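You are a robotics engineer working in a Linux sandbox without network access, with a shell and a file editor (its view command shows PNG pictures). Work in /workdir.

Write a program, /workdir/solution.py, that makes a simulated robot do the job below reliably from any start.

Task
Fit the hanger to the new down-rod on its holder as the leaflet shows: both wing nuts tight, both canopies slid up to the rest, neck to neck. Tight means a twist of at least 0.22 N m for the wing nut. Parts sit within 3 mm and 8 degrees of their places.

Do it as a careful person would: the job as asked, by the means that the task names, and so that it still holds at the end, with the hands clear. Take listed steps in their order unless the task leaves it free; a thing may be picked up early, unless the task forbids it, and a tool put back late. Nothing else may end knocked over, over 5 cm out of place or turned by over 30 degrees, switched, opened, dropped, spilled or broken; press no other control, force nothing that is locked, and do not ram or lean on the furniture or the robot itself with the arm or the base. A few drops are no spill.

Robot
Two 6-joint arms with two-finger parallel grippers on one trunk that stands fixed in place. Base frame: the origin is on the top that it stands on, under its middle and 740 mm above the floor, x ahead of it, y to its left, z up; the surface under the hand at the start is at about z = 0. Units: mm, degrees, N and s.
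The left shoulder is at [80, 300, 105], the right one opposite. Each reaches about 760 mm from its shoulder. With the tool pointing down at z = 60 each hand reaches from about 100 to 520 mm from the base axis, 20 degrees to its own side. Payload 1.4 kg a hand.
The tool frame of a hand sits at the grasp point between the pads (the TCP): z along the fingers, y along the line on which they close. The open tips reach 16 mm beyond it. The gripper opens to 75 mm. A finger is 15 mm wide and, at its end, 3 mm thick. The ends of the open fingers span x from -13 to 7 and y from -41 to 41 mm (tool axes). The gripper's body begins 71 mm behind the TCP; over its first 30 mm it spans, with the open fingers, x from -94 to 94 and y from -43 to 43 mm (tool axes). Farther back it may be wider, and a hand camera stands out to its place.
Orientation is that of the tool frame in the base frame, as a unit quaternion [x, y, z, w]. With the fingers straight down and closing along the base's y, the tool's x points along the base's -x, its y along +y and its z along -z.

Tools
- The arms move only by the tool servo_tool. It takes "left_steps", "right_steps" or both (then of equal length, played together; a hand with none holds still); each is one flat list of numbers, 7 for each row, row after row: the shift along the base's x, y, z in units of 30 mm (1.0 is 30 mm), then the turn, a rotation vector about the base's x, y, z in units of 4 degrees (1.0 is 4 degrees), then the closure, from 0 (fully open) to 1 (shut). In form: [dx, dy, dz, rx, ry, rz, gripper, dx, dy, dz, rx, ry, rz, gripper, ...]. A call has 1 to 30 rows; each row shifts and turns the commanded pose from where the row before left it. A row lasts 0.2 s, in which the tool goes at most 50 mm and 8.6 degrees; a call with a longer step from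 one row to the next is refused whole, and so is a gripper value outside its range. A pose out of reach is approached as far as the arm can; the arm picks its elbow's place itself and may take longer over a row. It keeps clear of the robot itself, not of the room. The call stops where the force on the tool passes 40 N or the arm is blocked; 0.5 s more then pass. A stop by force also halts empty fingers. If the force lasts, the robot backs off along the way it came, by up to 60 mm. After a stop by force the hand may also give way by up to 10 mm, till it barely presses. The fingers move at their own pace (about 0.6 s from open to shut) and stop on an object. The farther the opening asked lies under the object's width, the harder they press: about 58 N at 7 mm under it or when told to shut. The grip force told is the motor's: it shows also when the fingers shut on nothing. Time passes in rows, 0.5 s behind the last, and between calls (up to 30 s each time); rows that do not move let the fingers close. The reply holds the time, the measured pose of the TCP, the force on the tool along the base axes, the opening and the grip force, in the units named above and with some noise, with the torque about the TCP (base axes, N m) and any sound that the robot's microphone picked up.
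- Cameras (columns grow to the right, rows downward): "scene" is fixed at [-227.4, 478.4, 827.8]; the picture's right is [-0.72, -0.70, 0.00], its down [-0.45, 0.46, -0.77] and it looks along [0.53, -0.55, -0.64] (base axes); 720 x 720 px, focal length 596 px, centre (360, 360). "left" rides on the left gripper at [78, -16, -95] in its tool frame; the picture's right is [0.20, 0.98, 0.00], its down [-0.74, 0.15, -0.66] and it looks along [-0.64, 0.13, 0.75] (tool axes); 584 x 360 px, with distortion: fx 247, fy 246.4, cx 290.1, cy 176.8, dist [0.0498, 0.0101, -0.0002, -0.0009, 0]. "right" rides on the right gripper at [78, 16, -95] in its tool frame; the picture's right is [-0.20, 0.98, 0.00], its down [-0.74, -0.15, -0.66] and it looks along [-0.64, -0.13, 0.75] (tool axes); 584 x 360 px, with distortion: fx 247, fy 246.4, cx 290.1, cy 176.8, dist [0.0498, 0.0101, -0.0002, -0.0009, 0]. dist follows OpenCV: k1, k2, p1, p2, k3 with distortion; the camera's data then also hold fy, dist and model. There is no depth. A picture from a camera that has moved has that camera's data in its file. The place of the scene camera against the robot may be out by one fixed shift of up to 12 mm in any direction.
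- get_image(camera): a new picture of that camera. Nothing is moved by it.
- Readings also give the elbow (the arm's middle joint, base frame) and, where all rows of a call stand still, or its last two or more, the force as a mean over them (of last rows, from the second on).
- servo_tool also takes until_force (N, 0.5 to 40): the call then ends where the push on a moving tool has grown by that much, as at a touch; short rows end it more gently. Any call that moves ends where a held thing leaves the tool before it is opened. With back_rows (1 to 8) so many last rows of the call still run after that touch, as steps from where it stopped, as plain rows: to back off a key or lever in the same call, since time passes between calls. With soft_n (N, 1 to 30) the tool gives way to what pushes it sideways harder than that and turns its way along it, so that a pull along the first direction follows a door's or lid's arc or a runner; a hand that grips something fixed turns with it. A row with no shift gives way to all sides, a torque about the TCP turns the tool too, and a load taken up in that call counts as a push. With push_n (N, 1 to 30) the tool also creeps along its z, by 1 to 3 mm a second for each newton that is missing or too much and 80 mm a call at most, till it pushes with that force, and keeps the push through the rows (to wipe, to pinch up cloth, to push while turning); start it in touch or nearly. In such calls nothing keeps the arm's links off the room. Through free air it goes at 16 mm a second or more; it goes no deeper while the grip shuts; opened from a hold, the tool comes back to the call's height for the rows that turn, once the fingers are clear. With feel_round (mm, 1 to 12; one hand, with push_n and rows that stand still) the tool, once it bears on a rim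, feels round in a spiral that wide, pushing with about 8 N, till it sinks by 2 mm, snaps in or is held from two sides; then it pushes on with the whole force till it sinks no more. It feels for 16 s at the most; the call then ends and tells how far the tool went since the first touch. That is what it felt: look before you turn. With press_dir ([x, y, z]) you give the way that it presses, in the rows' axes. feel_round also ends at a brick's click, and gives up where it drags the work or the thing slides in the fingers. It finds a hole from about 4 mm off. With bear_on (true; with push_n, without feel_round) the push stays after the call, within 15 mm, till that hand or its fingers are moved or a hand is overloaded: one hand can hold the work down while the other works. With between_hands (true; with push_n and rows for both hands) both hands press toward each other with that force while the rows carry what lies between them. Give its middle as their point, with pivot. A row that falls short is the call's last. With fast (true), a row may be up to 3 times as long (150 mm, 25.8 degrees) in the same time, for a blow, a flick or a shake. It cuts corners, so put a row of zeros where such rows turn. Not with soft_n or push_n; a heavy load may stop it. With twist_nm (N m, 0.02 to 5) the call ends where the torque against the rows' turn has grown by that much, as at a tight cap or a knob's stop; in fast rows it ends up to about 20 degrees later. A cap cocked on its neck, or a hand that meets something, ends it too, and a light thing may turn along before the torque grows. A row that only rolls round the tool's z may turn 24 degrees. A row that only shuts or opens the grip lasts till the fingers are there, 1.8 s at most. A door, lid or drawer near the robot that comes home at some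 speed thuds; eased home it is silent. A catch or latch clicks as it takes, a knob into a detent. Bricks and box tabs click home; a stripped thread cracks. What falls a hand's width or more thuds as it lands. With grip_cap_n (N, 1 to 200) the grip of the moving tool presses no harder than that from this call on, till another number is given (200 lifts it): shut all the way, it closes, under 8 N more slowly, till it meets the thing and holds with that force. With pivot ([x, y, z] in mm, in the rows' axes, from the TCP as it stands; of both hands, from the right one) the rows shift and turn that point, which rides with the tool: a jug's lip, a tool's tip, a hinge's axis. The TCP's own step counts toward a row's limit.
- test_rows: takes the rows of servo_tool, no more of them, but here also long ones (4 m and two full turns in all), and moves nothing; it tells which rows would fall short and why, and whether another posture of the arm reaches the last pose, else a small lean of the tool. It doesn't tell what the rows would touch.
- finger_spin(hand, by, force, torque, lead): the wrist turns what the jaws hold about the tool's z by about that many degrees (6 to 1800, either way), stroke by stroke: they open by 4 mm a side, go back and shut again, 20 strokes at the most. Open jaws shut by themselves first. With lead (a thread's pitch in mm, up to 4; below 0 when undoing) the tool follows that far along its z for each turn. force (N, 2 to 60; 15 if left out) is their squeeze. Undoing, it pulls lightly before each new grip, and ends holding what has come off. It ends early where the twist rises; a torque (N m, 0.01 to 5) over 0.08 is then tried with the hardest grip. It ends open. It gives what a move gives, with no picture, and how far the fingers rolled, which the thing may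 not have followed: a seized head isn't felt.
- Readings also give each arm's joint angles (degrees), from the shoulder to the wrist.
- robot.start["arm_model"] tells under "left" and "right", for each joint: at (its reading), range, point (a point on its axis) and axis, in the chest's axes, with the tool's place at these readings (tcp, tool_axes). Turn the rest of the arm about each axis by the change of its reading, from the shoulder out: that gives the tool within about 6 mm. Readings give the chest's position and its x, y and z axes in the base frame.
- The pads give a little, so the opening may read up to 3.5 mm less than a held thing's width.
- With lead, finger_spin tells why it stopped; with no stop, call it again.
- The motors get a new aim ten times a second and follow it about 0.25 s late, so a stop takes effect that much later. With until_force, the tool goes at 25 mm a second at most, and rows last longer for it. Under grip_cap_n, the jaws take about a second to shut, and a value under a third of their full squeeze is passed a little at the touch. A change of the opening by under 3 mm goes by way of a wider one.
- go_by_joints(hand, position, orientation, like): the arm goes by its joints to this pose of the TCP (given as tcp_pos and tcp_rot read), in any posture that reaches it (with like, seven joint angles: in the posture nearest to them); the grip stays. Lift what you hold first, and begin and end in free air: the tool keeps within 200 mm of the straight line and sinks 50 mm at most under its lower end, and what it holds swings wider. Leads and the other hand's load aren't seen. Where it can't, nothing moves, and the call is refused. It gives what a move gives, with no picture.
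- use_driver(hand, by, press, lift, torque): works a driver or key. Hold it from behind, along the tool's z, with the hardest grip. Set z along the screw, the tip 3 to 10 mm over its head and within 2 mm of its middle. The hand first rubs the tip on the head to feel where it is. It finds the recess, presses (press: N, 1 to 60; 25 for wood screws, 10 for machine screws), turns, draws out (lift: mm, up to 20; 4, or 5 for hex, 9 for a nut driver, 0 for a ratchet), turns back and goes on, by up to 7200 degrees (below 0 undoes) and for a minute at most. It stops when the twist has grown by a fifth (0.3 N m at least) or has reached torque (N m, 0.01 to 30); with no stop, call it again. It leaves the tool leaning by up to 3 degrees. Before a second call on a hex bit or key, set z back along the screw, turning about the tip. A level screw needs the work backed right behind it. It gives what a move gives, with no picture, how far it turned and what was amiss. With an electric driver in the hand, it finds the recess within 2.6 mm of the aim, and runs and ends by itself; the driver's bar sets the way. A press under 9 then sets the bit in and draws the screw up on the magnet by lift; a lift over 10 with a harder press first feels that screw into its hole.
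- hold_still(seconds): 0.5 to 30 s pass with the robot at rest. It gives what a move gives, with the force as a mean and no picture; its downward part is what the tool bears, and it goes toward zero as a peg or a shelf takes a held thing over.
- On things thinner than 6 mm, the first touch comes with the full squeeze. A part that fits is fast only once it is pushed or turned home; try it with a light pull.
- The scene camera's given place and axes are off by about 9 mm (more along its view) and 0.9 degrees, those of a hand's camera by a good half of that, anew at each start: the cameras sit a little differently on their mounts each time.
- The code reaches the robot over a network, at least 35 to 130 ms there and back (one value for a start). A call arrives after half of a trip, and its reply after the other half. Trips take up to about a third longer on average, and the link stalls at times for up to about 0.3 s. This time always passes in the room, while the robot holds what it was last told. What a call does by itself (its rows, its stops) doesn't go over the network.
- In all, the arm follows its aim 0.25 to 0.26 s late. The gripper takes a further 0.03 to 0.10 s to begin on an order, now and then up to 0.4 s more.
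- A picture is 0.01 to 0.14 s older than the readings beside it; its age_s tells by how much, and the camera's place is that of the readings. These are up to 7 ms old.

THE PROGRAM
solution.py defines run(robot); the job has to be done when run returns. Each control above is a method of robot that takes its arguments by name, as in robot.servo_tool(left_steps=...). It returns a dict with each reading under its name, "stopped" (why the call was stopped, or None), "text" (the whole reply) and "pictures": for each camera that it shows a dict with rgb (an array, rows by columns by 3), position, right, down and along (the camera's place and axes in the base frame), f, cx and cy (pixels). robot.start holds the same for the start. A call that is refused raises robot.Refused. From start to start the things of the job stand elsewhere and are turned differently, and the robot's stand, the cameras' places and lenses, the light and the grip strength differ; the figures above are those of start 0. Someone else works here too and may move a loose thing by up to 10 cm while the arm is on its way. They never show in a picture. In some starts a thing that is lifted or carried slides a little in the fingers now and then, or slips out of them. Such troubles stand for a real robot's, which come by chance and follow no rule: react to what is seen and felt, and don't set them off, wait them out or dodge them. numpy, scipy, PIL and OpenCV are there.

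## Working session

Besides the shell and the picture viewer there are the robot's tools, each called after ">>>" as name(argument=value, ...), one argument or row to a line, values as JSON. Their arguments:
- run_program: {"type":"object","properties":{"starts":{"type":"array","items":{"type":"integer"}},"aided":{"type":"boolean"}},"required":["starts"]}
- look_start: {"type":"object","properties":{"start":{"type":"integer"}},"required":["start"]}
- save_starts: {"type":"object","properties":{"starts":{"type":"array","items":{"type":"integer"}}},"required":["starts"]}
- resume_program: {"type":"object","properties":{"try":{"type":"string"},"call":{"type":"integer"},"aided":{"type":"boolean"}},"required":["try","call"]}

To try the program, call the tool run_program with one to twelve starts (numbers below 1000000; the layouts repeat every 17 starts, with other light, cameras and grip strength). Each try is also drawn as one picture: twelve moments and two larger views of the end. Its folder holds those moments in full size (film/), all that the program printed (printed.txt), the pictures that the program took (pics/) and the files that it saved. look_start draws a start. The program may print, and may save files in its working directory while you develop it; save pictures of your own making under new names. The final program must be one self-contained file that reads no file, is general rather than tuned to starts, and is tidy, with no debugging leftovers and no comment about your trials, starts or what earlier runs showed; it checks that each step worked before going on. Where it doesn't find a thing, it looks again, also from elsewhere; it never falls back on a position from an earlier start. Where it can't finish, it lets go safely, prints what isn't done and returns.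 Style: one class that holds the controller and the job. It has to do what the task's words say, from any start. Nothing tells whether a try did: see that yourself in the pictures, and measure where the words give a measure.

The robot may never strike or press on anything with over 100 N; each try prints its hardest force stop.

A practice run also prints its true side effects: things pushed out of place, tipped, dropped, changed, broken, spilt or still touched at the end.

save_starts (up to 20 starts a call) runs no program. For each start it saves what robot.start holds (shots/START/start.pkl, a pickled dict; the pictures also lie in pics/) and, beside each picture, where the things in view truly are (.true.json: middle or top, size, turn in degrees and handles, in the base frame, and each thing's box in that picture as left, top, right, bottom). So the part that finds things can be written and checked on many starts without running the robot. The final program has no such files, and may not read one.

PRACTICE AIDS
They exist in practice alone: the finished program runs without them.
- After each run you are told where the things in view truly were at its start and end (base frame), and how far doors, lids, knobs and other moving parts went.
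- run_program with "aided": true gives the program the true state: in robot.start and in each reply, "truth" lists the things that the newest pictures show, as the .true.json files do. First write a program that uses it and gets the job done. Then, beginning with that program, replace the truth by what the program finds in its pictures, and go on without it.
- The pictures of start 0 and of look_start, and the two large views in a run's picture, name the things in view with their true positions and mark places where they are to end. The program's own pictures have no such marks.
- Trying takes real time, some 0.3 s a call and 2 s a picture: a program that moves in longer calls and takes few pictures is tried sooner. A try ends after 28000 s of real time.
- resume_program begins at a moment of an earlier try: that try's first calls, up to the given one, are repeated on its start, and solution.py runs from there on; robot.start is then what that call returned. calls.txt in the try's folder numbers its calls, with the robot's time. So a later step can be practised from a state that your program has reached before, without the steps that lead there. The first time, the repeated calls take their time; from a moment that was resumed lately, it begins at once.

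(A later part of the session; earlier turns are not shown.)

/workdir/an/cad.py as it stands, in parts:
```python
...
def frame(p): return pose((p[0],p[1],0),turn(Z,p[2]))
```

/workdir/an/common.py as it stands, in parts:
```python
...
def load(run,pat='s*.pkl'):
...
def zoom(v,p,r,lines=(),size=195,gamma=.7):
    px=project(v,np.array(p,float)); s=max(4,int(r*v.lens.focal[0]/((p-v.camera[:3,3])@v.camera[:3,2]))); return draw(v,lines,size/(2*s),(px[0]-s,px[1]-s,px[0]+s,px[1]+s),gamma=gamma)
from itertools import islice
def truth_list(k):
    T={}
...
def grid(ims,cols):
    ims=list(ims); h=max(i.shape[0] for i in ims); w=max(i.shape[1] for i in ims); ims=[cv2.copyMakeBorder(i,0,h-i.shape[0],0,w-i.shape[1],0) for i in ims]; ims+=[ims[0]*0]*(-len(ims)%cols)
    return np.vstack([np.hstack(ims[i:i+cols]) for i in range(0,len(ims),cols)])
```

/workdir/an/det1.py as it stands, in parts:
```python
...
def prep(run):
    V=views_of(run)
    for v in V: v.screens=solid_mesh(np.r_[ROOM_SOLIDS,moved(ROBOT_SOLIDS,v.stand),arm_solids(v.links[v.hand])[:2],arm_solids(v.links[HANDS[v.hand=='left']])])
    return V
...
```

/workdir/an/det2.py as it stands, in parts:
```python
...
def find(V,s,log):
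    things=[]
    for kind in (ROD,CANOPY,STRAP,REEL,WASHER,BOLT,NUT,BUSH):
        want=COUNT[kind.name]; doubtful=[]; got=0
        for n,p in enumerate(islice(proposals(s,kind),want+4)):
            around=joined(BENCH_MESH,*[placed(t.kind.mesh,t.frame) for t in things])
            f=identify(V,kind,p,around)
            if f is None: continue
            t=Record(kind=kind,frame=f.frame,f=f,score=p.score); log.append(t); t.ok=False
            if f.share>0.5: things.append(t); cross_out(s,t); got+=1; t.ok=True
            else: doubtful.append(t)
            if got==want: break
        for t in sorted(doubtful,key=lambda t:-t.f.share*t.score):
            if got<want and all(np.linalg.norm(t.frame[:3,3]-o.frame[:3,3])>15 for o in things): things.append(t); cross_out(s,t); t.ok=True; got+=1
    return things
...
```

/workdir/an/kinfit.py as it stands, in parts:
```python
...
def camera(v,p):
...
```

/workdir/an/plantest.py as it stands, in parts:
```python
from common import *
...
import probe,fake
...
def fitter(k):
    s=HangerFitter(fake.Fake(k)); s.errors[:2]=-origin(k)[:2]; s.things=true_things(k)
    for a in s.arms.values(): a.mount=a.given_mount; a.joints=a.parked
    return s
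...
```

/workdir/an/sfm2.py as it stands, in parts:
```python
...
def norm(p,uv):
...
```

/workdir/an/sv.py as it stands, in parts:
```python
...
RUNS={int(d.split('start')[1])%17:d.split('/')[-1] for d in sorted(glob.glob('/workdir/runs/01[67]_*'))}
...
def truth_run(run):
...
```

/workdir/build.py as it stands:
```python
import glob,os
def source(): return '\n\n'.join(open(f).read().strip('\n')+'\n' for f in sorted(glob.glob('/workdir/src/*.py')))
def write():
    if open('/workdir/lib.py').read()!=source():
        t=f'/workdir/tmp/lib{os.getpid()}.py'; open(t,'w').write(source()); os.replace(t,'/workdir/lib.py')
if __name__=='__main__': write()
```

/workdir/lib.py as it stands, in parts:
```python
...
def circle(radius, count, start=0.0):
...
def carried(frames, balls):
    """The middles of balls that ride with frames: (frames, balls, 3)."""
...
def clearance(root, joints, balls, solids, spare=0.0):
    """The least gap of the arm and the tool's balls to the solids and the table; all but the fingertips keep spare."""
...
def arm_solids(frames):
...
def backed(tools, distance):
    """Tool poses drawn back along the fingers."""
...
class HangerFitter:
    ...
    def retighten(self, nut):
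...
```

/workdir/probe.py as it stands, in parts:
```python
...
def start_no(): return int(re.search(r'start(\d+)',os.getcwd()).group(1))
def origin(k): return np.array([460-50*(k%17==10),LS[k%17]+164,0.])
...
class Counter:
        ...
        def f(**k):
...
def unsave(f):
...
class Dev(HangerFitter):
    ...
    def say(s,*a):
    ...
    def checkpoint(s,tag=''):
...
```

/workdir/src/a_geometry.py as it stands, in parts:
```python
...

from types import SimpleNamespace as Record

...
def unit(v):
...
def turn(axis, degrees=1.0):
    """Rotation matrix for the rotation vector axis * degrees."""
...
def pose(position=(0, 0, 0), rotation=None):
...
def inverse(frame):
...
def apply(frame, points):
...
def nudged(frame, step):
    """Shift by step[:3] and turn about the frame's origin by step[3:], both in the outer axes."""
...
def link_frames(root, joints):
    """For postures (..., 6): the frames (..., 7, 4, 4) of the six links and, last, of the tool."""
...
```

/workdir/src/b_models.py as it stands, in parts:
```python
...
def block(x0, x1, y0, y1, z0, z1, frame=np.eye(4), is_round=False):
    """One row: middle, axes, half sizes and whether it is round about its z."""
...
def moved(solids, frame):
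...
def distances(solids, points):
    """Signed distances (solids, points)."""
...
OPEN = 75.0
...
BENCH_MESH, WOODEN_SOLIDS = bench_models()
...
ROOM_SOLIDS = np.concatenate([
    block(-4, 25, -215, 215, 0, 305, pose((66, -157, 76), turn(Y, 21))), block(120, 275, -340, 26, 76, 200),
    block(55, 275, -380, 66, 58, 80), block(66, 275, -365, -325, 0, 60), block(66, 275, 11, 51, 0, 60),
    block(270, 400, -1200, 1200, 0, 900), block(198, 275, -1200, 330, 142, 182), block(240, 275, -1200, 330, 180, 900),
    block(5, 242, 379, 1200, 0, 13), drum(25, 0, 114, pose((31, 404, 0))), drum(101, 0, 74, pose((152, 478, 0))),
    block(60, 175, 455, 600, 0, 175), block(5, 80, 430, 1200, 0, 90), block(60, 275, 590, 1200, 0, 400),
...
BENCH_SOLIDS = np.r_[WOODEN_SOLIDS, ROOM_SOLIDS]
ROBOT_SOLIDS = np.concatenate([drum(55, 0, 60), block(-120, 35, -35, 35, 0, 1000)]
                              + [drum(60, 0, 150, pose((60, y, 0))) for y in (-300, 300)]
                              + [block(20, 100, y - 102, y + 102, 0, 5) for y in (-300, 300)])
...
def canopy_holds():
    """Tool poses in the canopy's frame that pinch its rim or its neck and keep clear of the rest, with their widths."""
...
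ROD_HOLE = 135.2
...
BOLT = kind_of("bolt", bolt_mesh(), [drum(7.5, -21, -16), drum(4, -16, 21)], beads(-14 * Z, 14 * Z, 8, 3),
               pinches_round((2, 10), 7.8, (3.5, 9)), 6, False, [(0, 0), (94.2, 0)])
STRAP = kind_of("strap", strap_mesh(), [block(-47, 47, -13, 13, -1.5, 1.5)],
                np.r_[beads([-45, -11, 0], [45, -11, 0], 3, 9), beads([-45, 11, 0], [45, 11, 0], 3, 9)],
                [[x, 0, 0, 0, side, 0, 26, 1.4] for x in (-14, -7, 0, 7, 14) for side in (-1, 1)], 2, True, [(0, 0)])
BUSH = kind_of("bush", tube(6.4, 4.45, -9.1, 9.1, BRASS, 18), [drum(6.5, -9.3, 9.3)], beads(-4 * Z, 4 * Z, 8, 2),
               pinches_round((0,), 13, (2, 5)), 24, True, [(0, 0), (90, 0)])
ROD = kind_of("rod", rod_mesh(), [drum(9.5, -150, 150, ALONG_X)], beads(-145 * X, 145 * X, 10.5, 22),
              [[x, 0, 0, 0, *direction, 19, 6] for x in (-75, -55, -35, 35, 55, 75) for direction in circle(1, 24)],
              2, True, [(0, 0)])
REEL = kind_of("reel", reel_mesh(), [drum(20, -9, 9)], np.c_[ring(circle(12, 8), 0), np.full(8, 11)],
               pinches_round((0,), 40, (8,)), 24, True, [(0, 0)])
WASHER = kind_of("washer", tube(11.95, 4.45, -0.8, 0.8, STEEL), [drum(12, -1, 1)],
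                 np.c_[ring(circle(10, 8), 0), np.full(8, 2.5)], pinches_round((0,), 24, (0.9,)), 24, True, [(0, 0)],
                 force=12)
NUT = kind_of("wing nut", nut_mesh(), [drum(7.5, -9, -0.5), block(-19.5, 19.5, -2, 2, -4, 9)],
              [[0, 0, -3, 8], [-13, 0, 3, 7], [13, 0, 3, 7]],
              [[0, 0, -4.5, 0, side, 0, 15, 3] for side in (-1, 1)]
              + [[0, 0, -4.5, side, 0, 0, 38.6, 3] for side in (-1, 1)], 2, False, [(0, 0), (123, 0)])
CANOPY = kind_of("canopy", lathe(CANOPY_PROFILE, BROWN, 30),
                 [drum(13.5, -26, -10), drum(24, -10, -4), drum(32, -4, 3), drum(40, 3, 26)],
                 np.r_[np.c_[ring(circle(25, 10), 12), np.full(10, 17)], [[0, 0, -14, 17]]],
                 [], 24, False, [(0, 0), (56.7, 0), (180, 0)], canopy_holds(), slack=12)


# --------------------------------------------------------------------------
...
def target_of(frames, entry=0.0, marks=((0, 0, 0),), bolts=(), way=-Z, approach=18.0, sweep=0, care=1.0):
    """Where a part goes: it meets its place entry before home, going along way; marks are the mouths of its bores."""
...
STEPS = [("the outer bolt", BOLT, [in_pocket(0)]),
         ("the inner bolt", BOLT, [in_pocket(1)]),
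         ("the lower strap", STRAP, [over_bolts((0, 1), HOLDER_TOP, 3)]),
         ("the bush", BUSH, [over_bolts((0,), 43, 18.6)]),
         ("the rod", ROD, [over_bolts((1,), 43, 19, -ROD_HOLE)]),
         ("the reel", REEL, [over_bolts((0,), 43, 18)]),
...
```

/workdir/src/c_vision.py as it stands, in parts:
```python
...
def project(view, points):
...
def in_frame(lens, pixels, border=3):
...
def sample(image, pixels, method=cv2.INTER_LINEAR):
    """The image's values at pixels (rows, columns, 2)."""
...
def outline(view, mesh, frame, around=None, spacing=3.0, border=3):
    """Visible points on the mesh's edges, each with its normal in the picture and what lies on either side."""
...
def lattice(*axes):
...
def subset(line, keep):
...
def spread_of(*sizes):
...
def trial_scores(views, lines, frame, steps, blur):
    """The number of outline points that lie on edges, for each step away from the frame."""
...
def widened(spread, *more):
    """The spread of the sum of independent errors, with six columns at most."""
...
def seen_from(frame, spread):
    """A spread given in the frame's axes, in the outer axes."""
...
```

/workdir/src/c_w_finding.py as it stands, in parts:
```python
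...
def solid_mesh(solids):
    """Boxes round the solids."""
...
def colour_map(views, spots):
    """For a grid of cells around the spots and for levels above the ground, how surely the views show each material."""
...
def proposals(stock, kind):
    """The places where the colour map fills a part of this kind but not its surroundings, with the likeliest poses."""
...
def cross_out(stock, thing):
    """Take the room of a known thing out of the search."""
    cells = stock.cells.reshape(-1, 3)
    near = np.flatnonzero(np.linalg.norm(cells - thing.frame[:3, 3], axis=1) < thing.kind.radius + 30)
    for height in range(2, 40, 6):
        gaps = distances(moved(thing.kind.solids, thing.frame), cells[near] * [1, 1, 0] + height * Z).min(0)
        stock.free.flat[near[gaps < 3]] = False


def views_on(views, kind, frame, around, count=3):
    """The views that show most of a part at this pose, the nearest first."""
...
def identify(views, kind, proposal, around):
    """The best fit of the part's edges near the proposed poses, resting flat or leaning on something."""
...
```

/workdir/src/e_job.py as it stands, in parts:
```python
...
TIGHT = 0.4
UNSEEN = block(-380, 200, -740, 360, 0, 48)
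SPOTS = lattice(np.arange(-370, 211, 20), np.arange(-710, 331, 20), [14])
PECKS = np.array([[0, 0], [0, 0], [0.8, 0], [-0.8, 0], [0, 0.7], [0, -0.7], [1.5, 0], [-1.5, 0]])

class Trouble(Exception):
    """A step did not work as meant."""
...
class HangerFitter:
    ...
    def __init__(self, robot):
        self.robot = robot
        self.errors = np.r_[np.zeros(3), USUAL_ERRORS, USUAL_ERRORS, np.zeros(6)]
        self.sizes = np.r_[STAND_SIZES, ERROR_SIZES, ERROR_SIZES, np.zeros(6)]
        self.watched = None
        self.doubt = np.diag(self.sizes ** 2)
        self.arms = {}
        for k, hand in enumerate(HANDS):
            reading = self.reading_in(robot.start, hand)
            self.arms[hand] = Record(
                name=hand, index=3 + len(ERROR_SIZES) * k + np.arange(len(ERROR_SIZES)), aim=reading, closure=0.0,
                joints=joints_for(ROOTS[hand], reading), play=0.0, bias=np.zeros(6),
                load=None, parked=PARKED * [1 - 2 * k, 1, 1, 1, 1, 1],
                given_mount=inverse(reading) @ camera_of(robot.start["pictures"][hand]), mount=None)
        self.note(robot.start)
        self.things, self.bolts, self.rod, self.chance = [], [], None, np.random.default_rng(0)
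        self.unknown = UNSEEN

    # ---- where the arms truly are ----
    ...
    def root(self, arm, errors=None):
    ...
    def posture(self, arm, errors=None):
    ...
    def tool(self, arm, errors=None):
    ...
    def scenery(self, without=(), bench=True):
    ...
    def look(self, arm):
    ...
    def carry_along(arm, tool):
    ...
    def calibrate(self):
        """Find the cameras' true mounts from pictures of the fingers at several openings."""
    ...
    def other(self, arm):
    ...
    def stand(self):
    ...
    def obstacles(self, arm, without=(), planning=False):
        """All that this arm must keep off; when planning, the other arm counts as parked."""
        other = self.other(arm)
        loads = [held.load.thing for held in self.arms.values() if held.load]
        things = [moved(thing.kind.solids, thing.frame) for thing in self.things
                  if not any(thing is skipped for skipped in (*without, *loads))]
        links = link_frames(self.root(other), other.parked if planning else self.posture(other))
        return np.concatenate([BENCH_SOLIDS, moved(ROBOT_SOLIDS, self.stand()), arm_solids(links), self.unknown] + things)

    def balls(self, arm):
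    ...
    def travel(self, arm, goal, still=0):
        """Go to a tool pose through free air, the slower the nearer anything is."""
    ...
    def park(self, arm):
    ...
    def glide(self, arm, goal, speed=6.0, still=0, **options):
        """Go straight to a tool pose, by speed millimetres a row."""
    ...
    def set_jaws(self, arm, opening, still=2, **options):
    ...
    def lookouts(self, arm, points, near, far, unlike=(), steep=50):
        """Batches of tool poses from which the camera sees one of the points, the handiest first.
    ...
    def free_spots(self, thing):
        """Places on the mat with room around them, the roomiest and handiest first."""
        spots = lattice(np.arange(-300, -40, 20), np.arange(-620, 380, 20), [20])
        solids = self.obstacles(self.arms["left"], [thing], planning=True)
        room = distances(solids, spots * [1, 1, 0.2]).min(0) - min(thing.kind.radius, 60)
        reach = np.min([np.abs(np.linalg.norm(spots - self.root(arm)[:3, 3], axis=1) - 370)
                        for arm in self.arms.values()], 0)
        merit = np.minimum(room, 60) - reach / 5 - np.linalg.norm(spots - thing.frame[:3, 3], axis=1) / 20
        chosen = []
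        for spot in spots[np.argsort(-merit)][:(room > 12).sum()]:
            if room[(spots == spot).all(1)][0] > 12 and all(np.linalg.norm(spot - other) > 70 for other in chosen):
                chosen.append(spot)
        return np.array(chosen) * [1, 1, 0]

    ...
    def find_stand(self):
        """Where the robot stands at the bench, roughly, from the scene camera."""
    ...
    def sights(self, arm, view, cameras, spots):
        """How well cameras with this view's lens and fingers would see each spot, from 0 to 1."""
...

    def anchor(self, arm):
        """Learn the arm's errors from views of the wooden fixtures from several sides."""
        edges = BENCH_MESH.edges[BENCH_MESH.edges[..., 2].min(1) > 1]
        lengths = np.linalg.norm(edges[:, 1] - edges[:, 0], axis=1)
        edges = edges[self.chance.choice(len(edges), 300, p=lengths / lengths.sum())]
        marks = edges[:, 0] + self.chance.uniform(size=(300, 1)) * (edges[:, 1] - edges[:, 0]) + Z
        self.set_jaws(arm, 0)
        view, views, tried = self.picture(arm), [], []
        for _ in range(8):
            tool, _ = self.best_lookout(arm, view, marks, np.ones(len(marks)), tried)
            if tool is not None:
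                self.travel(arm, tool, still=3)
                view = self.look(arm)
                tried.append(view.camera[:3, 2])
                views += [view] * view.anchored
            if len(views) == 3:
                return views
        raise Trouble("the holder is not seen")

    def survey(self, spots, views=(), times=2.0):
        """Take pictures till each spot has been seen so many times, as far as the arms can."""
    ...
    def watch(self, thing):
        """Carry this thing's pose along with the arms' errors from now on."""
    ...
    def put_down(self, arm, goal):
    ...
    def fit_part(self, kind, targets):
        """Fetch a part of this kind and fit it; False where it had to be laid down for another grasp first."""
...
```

```bash
cd /workdir && python - <<'EOF'
import re
p='src/e_job.py'; s=open(p).read()
s=s.replace('''        self.things, self.bolts, self.rod, self.chance = [], [], None, np.random.default_rng(0)
        self.unknown = UNSEEN
''','''        self.things, self.bolts, self.rod, self.chance = [], [], None, np.random.default_rng(0)
        self.searching, self.last_seen = True, None
''')
s=s.replace('''        return np.concatenate([BENCH_SOLIDS, moved(ROBOT_SOLIDS, self.stand()), arm_solids(links), self.unknown] + things)
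''','''        return np.concatenate([BENCH_SOLIDS, moved(ROBOT_SOLIDS, self.stand()), arm_solids(links), *things]
                              + [UNSEEN] * self.searching)
''')
s=s.replace('''UNSEEN = block(-380, 200, -740, 360, 0, 48)
''','''UNSEEN = block(-380, 200, -740, 360, 0, 48)
WORKROOM = block(-45, 45, -420, 30, 0, 100)
''')
s=s.replace('''        solids = self.obstacles(self.arms["left"], [thing], planning=True)
        room =''','''        solids = np.r_[self.obstacles(self.arms["left"], [thing], planning=True), WORKROOM]
        room =''')
s=s.replace('''                self.travel(arm, tool, still=3)
                view = self.look(arm)
                tried.append''','''                view = self.look_from(arm, tool)
                tried.append''')
s=s.replace('''                self.travel(arm, tool, still=3)
                view = self.look(arm)
                views.append(view)
                needs -= self.sights(arm, view, view.camera[None], spots)[0]
        return views
''','''                view = self.look_from(arm, tool)
                views.append(view)
                needs -= self.sights(arm, view, view.camera[None], spots)[0]
        return views

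    def close_views(self, point, count=2):
        """Pictures of a point from nearby and from different sides, by the nearer arm if it can."""
        views = []
        for arm in sorted(self.arms.values(), key=lambda arm: np.linalg.norm(self.root(arm)[:3, 3] - point)):
            while len(views) < count:
                self.park(self.other(arm))
                tools = next(self.lookouts(arm, point, 140, 260, [unit(point - view.camera[:3, 3]) for view in views]), None)
                if tools is None:
                    break
                arm.closure = 1.0
                views.append(self.look_from(arm, tools[0]))
        return views

    def lacking(self, kind):
        return sum(needed is kind for _, needed, _ in STEPS) - sum(thing.kind is kind for thing in self.things)

    def add_part(self, stock, kind, found):
        spread = spread_of(2, 2, 2, 4, 4, 4) if found.leaning else spread_of(2, 2, 0.6, 0.6, 0.6, 4)
        spread[3:] *= min(1, 30 / kind.radius)
        if kind is ROD:
            spread = widened(spread, seen_from(found.frame, spread_of(0, 0, 0, 4, 0, 0)))
        self.things.append(Record(kind=kind, frame=found.frame, spread=spread, done=False, staged=False))
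        cross_out(stock, self.things[-1])
        self.say("found", kind.name, found.frame[:3, 3], found.share, found.leaning)  #dev

    def take_stock(self, views, spots):
        """Add the lacking parts that the views show among the spots; doubtful ones are looked at more closely."""
        stock = colour_map(views, spots)
        for thing in self.things:
            cross_out(stock, thing)
        for kind in filter(self.lacking, KINDS):
            doubtful = []
            for proposal in islice(proposals(stock, kind), self.lacking(kind) + 4):
                found = identify(views, kind, proposal, self.scenery())
                if found and found.share > 0.56 and not found.leaning and kind is not ROD:
                    self.add_part(stock, kind, found)
                elif found and found.share > 0.25:
                    doubtful.append((found.share * proposal.score, proposal, found))
                if self.lacking(kind) <= sum(found.share > 0.5 for *_, found in doubtful):
                    break
            for _, proposal, found in sorted(doubtful, key=lambda entry: -entry[0]):
                place = found.frame[:3, 3]
                if self.lacking(kind) and all(np.linalg.norm(place - thing.frame[:3, 3]) > 10 for thing in self.things):
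                    self.say("doubtful", kind.name, place, found.share, proposal.score, found.leaning)  #dev
                    if kind is ROD:
                        ends = [view for end in (-1, 1) for view in self.close_views(apply(found.frame, end * ROD_HOLE * X))]
                        found = find_holes(ends, found.frame, self.scenery())
                    else:
                        found = identify(self.close_views(place), kind, proposal, self.scenery())
                    if found and found.share > 0.4:
                        self.add_part(stock, kind, found)

    def find_parts(self, views=()):
        """Search for the lacking parts, first around the place where one was lost, then all over the bench."""
        solids = np.r_[BENCH_SOLIDS[BENCH_SOLIDS[:, 2] > 19], moved(ROBOT_SOLIDS, self.stand()), UNDER_SHELF]
        spots = SPOTS[distances(solids, SPOTS).min(0) > 8]
        apart = 0 * spots[:, 0] if self.last_seen is None else np.linalg.norm((spots - self.last_seen)[:, :2], axis=1)
        for radius in (2000, 2000) if self.last_seen is None else (125, 260, 2000):
            self.searching = any(map(self.lacking, KINDS))
            if self.searching:
                self.take_stock(self.survey(spots[apart < radius], views), spots[apart < radius])
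                views = ()
        self.searching = False
''')
s=s.replace('''    def anchor(self, arm):''','''    def look_from(self, arm, tool):
        """Go to a tool pose and look; the view also tells what is known to stand in it, apart from the wood."""
        self.travel(arm, tool, still=3)
        view = self.look(arm)
        links = [arm_solids(link_frames(self.root(own), self.posture(own))) for own in (arm, self.other(arm))]
        fitted = [moved(thing.kind.solids, thing.frame) for thing in self.things if thing.done]
        view.screens = solid_mesh(np.concatenate([ROOM_SOLIDS, moved(ROBOT_SOLIDS, self.stand()), links[0][:2], links[1], *fitted]))
        return view

    def anchor(self, arm):''')
s=s.replace('''WORKROOM =''','''UNDER_SHELF = block(88, 275, -349, 35, 0, 60)
WORKROOM =''')
s+='''
    def lose(self, thing):
        """Forget where a part is."""
        self.watch(None)
        self.things = [other for other in self.things if other is not thing]
        self.last_seen = thing.frame[:3, 3]

    def lay_aside(self, arm):
        """Put the load down wherever there is room for it."""
        thing = arm.load.thing
        grasp = Record(holds=inverse(arm.load.grip)[None], widths=np.array([arm.load.width]), costs=np.zeros(1))
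        for spot in self.free_spots(thing):
            frames = [pose(spot, turn(Z, yaw)) @ rest for rest in thing.kind.rests for yaw in range(0, 360, 30)]
            plan = self.plan(arm, thing, grasp, target_of(frames, care=0.2), self.obstacles(arm))
            if plan:
                return self.put_down(arm, plan.goal)
        raise Trouble(f"there is no room to put the {thing.kind.name} down")

    def recover(self, trouble):
        """Bring the hands into free air and empty them."""
        for arm in self.arms.values():
            if arm.load:
                self.carry_along(arm, self.tool(arm))
                self.set_jaws(arm, 0)
                if abs(arm.width - arm.load.width) > 3 or arm.width < 0.4:
                    self.lose(arm.load.thing)
                    arm.load = None
                else:
                    self.lay_aside(arm)
            elif clearance(self.root(arm), self.posture(arm), self.balls(arm), self.obstacles(arm))[0] < 12:
                self.set_jaws(arm, max(arm.width + 4, OPEN * (1 - arm.closure)))
                self.glide(arm, backed(self.tool(arm), 35))
        if isinstance(trouble, Missing):
            self.lose(trouble.args[0])

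    def do_step(self, kind, targets):
        for _ in range(8):
            try:
                self.find_parts()
                self.checkpoint(kind.name)  #dev
                if self.fit_part(kind, targets):
                    return
            except Trouble as trouble:
                self.say("TROUBLE", type(trouble).__name__, "" if isinstance(trouble, Missing) else trouble)  #dev
                self.troubles += 1  #dev
                if self.troubles > self.patience: raise  #dev
                self.recover(trouble)
        raise Trouble("too many tries")

    def get_ready(self):
        """Learn where the robot, its cameras and the parts are."""
        share = self.find_stand()
        self.calibrate()
        if share < 0.55:
            for arm in self.arms.values():
                self.park(arm)
            self.find_stand()
        views = []
        for arm in list(self.arms.values())[::-1]:
            self.park(self.other(arm))
            views += self.anchor(arm)
        self.find_parts(views)
'''
open(p,'w').write(s)
p='src/a_geometry.py'; s=open(p).read()
s=s.replace("from types import","from itertools import islice\nfrom types import"); open(p,'w').write(s)
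p='src/b_models.py'; s=open(p).read()
s=s.replace('''[(0, 0), (56.7, 0), (180, 0)], canopy_holds(), slack=12)
''','''[(0, 0), (56.7, 0), (180, 0)], canopy_holds(), slack=12)
KINDS = (CANOPY, ROD, STRAP, REEL, WASHER, BOLT, NUT, BUSH)
'''); open(p,'w').write(s)
p='src/c_w_finding.py'; s=open(p).read()
s=s.replace("    for height in range(2, 40, 6):","    for height in range(2, 90, 6):")
s+='''

def find_holes(views, frame, around):
    """Fit the rod in close views of its ends: its sides first, then how far along and round them its holes lie."""
    sides = fit(views, ROD.mesh, frame, seen_from(frame, spread_of(0.1, 2, 2, 0.1, 1, 1)), (6, 4, 2), around, drift=1)
    steps, best = lattice(np.arange(-36, 36.1, 0.75), [0], [0], np.arange(-12, 13, 6), [0], [0]), (-np.inf, frame)
    for roll in range(-60, 91, 30):
        start = sides.frame @ pose(rotation=turn(X, roll))
        lines = [outline(view, ROD.mesh, start, around, spacing=1.5, border=-50) for view in views]
        lines = [line and subset(line, np.ptp(ROD.mesh.edges[line.edge, :, 0], axis=1) < 100) for line in lines]
        moves = seen_from(start, steps.T).T
        scores = trial_scores(views, [line if line and len(line.edge) else None for line in lines], start, moves, 1)
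        best = max(best, (scores.max(), nudged(start, moves[scores.argmax()])), key=lambda pair: pair[0])
    found = fit(views, ROD.mesh, best[1], seen_from(best[1], spread_of(1, 1, 1, 5, 0.3, 0.3)), (3, 2, 2), around, drift=1)
    found.leaning = True
    return found
'''
open(p,'w').write(s)
EOF
sed -i 's/(ROD,CANOPY,STRAP,REEL,WASHER,BOLT,NUT,BUSH)/KINDS/' an/det2.py
sed -i 's/s.things=true_things(k)$/s.things=true_things(k); s.searching=False/' an/plantest.py
cd an && cat > t11.py <<'EOF'
from det1 import *
for k in map(int,sys.argv[1:]):
    V=prep(RUNS[k]); T=truth_run(RUNS[k]); t=[t for t in unsave(f'/workdir/tmp/found{k}.pk') if t.kind is ROD][0]; q=[q for q in T if q.kind is ROD][0]
    vs=[]
    for e in (-1,1): vs+=views_on(V,BUSH,t.frame@pose(e*ROD_HOLE*X),BENCH_MESH,2)
    t0=time.time(); f=find_holes(vs,t.frame,BENCH_MESH)
    print(k,len(vs),t.frame[:3,3]-q.at,f.frame[:3,3]-q.at,'roll',round(np.degrees(np.arctan2(f.frame[2,1],f.frame[2,2]))),'share',round(f.share,2),q.tilt,round(time.time()-t0,1))
EOF
python t11.py $(seq 0 16)
```

```text
0 4 [-0.67 -0.02  0.68] [-0.69 -0.25  0.09] roll 90 share 0.97 0 0.9
1 4 [ 0.15 -0.1   0.67] [ 0.5  -0.01  0.14] roll 1 share 0.9 0 0.7
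2 4 [ 0.2  -1.8   0.72] [ 0.35 -1.61  1.13] roll 90 share 0.98 0 0.8
3 4 [-0.73 -1.42  0.5 ] [-0.58 -1.17  0.1 ] roll 91 share 0.97 0 0.8
4 4 [-1.2   0.01  0.54] [-1.42 -0.25  0.34] roll 0 share 0.96 0 0.7
5 4 [-0.29 -0.48  0.55] [-0.31 -0.62  0.12] roll -1 share 0.94 0 1.0
6 4 [-0.72 -1.08  0.35] [-0.95 -0.94  0.19] roll 91 share 0.93 0 0.8
7 4 [-0.36 -0.44  0.76] [-0.2  -0.62  0.96] roll 93 share 0.92 0 0.8
8 4 [-1.06 -0.4   0.78] [-0.79 -0.44  0.8 ] roll 89 share 0.91 0 0.9
9 4 [-0.45 -0.42  0.6 ] [-0.29 -0.28  0.01] roll 63 share 0.79 0 0.9
10 4 [-1.74 -0.43  1.  ] [-2.27 -0.46  1.35] roll 91 share 0.98 0 0.8
11 4 [-0.57 -0.87  0.48] [-0.2  -0.5   0.36] roll 86 share 0.84 0 0.8
12 4 [-0.54  0.53 -2.21] [-0.32  0.06 -1.57] roll 1 share 0.92 1 0.8
13 4 [-0.13 -1.19  0.44] [-0.7  -1.05 -0.77] roll 0 share 0.94 0 0.9
14 4 [-1.25 -1.17  0.21] [-1.78 -1.6  -1.48] roll -67 share 0.97 0 0.9
15 4 [-0.51 -0.24 -1.66] [-1.39 -0.42 -0.76] roll 1 share 0.98 1 0.9
16 4 [17.15 -7.24 -0.89] [-0.66 -0.81  0.53] roll 0 share 0.97 1 0.8
```

```bash
cd /workdir/an && cat > t11b.py <<'EOF'
from det1 import *
ims=[]
for k in map(int,sys.argv[1:]):
    V=prep(RUNS[k]); t=[t for t in unsave(f'/workdir/tmp/found{k}.pk') if t.kind is ROD][0]
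    for e in (-1,1):
        for v in views_on(V,BUSH,t.frame@pose(e*ROD_HOLE*X),BENCH_MESH,2):
            ims.append(zoom(v,apply(t.frame,e*ROD_HOLE*X),24,[],size=150,gamma=.6))
cv2.imwrite('/workdir/tmp/a.png',grid(ims,8))
EOF
python t11b.py 0 1 2 3 6 7 9 14
```

```text
(no output)
```

View /workdir/tmp/a.png

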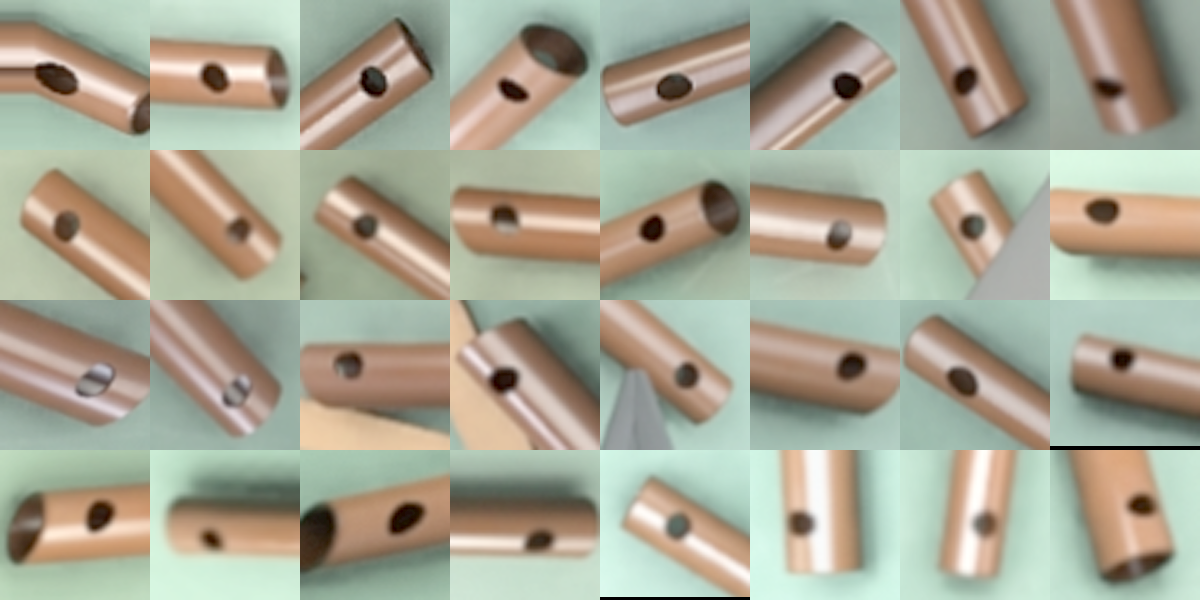

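```bash
cd /workdir && python - <<'EOF'
p='src/c_w_finding.py'; s=open(p).read()
i=s.index('def find_holes')
s=s[:i]+'''def find_holes(views, frame, around):
    """Fit the rod in close views of its ends: its sides first, then how far along and round them its dark holes lie."""
    frame = fit(views, ROD.mesh, frame, seen_from(frame, spread_of(0.1, 2, 2, 0.1, 1, 1)), (6, 4, 2), around, drift=1).frame
    trials = np.array([frame @ pose(shift * X, turn(X, roll)) for shift in range(-36, 37) for roll in range(-90, 90, 5)])
    patch = np.r_[circle(2.2, 8), circle(6.2, 8)]
    patch, scores = np.c_[patch, np.sqrt(9.35 ** 2 - patch[:, 1] ** 2)], 0
    for view in views:
        red = np.log(cv2.GaussianBlur(view.rgb[..., 0].astype(np.float32), (0, 0), 1) + 10)
        for end, side in lattice((-1, 1), (-1, 1)):
            points = carried(trials, patch * [1, 1, side] + end * ROD_HOLE * X)
            pixels = project(view, points)
            facing = (unit(view.camera[:3, 3] - points[:, 0]) * side * trials[:, :3, 2]).sum(1)
            seen = (in_frame(view.lens, pixels) & (sample(view.hidden, pixels, cv2.INTER_NEAREST) == 0)).all(1)
            inside, rim = np.sort(sample(red, pixels).reshape(-1, 2, 8)).transpose(1, 0, 2)
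            scores = scores + seen * np.clip(3 * facing - 1, 0, 1) * np.clip(rim[:, 1] - inside[:, 4], -0.1, 0.7)
    frame = trials[scores.argmax()]
    found = fit(views, ROD.mesh, frame, seen_from(frame, spread_of(1, 1, 1, 4, 0.3, 0.3)), (2, 2), around, drift=1)
    found.leaning = True
    return found
'''
open(p,'w').write(s)
EOF
cd an; python t11.py $(seq 0 16)
```

```text
0 4 [-0.67 -0.02  0.68] [-0.74 -0.54  0.  ] roll 1 share 0.99 0 0.5
1 4 [ 0.15 -0.1   0.67] [0.58 0.25 0.1 ] roll 3 share 0.89 0 0.5
2 4 [ 0.2  -1.8   0.72] [ 0.37 -1.66  1.11] roll -1 share 0.99 0 0.5
3 4 [-0.73 -1.42  0.5 ] [-0.59 -1.17  0.11] roll 0 share 0.98 0 0.6
4 4 [-1.2   0.01  0.54] [-1.42 -0.25  0.33] roll 0 share 0.96 0 0.5
5 4 [-0.29 -0.48  0.55] [-0.32 -0.6   0.11] roll -1 share 0.94 0 0.5
6 4 [-0.72 -1.08  0.35] [-0.94 -1.02  0.18] roll 0 share 0.95 0 0.5
7 4 [-0.36 -0.44  0.76] [-0.21 -0.65  1.02] roll 1 share 0.94 0 0.6
8 4 [-1.06 -0.4   0.78] [-0.81 -0.18  0.82] roll 1 share 0.92 0 0.6
9 4 [-0.45 -0.42  0.6 ] [-0.3  -0.38 -0.14] roll -3 share 0.8 0 0.6
10 4 [-1.74 -0.43  1.  ] [-2.27 -0.46  1.33] roll -2 share 0.99 0 0.6
11 4 [-0.57 -0.87  0.48] [-0.44 -0.38  0.33] roll -3 share 0.85 0 0.6
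12 4 [-0.54  0.53 -2.21] [-0.05  0.15 -1.72] roll 1 share 0.93 1 0.5
13 4 [-0.13 -1.19  0.44] [-0.5  -1.37 -0.83] roll 0 share 0.89 0 0.5
14 4 [-1.25 -1.17  0.21] [-1.85 -1.45 -1.75] roll -4 share 0.98 0 0.5
15 4 [-0.51 -0.24 -1.66] [-1.46 -0.41 -0.78] roll 1 share 0.98 1 0.5
16 4 [17.15 -7.24 -0.89] [-0.41 -0.91  0.52] roll 1 share 0.97 1 0.6
```

```bash
cd /workdir && cat > solution.py <<'EOF'
import sys; sys.path.insert(0,'/workdir')
from probe import *
import traceback
def run(robot):
    s=Dev(robot); k=start_no(); s.troubles=0; s.patience=2
    try:
        if not s.resumed:
            s.step=0; s.get_ready(); s.say('stand',s.errors[:3]+np.r_[origin(k)[:2],0])
        while s.step<len(STEPS):
            name,kind,targets=STEPS[s.step]; s.say('STEP',name); s.do_step(kind,targets); s.step+=1
            if s.step==11:
                s.checkpoint('retighten'); s.retighten(min((t for t in s.things if t.kind is NUT),key=lambda t:t.frame[1,3]))
        for a in s.arms.values(): s.park(a)
        s.say('END')
    except Exception: s.say(traceback.format_exc())
    print('step',s.step,'troubles',s.troubles)
EOF
python build.py && cat fake.py
```

```text
import sys,pickle,os,numpy as np,time
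sys.path.insert(0,'/workdir')
from lib import *
class Fake:
    def __init__(s,k):
        s.start=pickle.load(open(f'/workdir/shots/{k}/start.pkl','rb')); s.r=dict(s.start); s.rows=0
        s.p={h:pose(s.r[h+'_tcp_pos'],Rotation.from_quat(s.r[h+'_tcp_rot']).as_matrix()) for h in HANDS}
    def servo_tool(s,**k):
        for h in HANDS:
            for r in np.reshape(k.get(h+'_steps',[]),(-1,7)):
                assert np.linalg.norm(r[:3])*30<=50 and np.linalg.norm(r[3:6])*4<=8.6
                s.p[h]=nudged(s.p[h],np.r_[r[:3]*30,r[3:6]*4]); s.rows+=1; s.r[h+'_gripper_width']=75*(1-r[6])
            s.r[h+'_tcp_pos']=s.p[h][:3,3]; s.r[h+'_tcp_rot']=Rotation.from_matrix(s.p[h][:3,:3]).as_quat()
        s.r['stopped']=None; s.r['text']=''; return dict(s.r)
    def hold_still(s,seconds): return dict(s.r)
    def get_image(s,camera): return dict(pictures={camera:{}})
if __name__=='__main__':
    k=int(sys.argv[1]); d=f'/workdir/tmp/fake_start{k}'; os.makedirs(d,exist_ok=True); os.chdir(d); import solution; r=Fake(k); solution.run(r); print(r.rows,'rows')
```

>>> run_program(
  starts=[208,212],
  aided=true,
)

```text
start 208: the program ran to its end; ended at 586 s after 390 calls; force stops 0; side effects: hg bolt is still touched; picture: runs/018_start208/film.png
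truly, at the start (base frame, mm): hanger bolt middle [222.0, 381.0, 21.0], turned 122.0 degrees; hanger bolt middle [603.0, 511.0, 21.0], turned 138.0 degrees; hanger strap middle [261.0, 225.0, 2.0], turned -88.0 degrees; new down-rod middle [153.0, 13.0, 9.0], turned 117.0 degrees; brass bush middle [449.0, 486.0, 17.0], turned -31.0 degrees; rubber reel middle [414.0, 303.0, 9.0], turned -94.0 degrees; hanger strap middle [386.0, 67.0, 2.0], turned -66.0 degrees; wide washer middle [309.0, 494.0, 9.0], turned -123.0 degrees; wide washer middle [357.0, 512.0, 9.0], turned -88.0 degrees; new canopy middle [362.0, -3.0, 26.0], turned 28.0 degrees; new canopy middle [412.0, -343.0, 26.0], turned 100.0 degrees; wing nut middle [363.0, 583.0, 9.0], turned -101.0 degrees; wing nut middle [401.0, 215.0, 9.0], turned 92.0 degrees; yellow test lead middle [287.0, 700.0, 3.0]; yellow plug middle [399.0, 642.0, 7.0], turned -90.0 degrees; yellow plug middle [399.0, 758.0, 7.0], turned -90.0 degrees
truly, at the end (base frame, mm): hanger bolt middle [461.0, 314.0, 60.0], turned -44.0 degrees; hanger bolt middle [603.0, 511.0, 21.0], turned 138.0 degrees; hanger strap middle [261.0, 225.0, 2.0], turned -88.0 degrees; new down-rod middle [153.0, 13.0, 9.0], turned 117.0 degrees; brass bush middle [449.0, 486.0, 17.0], turned -31.0 degrees; rubber reel middle [414.0, 303.0, 9.0], turned -94.0 degrees; hanger strap middle [386.0, 67.0, 2.0], turned -66.0 degrees; wide washer middle [309.0, 494.0, 9.0], turned -123.0 degrees; wide washer middle [357.0, 512.0, 9.0], turned -88.0 degrees; new canopy middle [362.0, -3.0, 26.0], turned 28.0 degrees; new canopy middle [412.0, -343.0, 26.0], turned 100.0 degrees; wing nut middle [363.0, 583.0, 9.0], turned -101.0 degrees; wing nut middle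 [401.0, 215.0, 9.0], turned 92.0 degrees; hanger leaflet middle [606.0, 150.0, 214.0], turned -90.0 degrees; yellow plug middle [399.0, 642.0, 7.0], turned -90.0 degrees; yellow test lead middle [287.0, 700.0, 3.0]
step 0 troubles 3

start 212: the simulator could not run this start; take another
```

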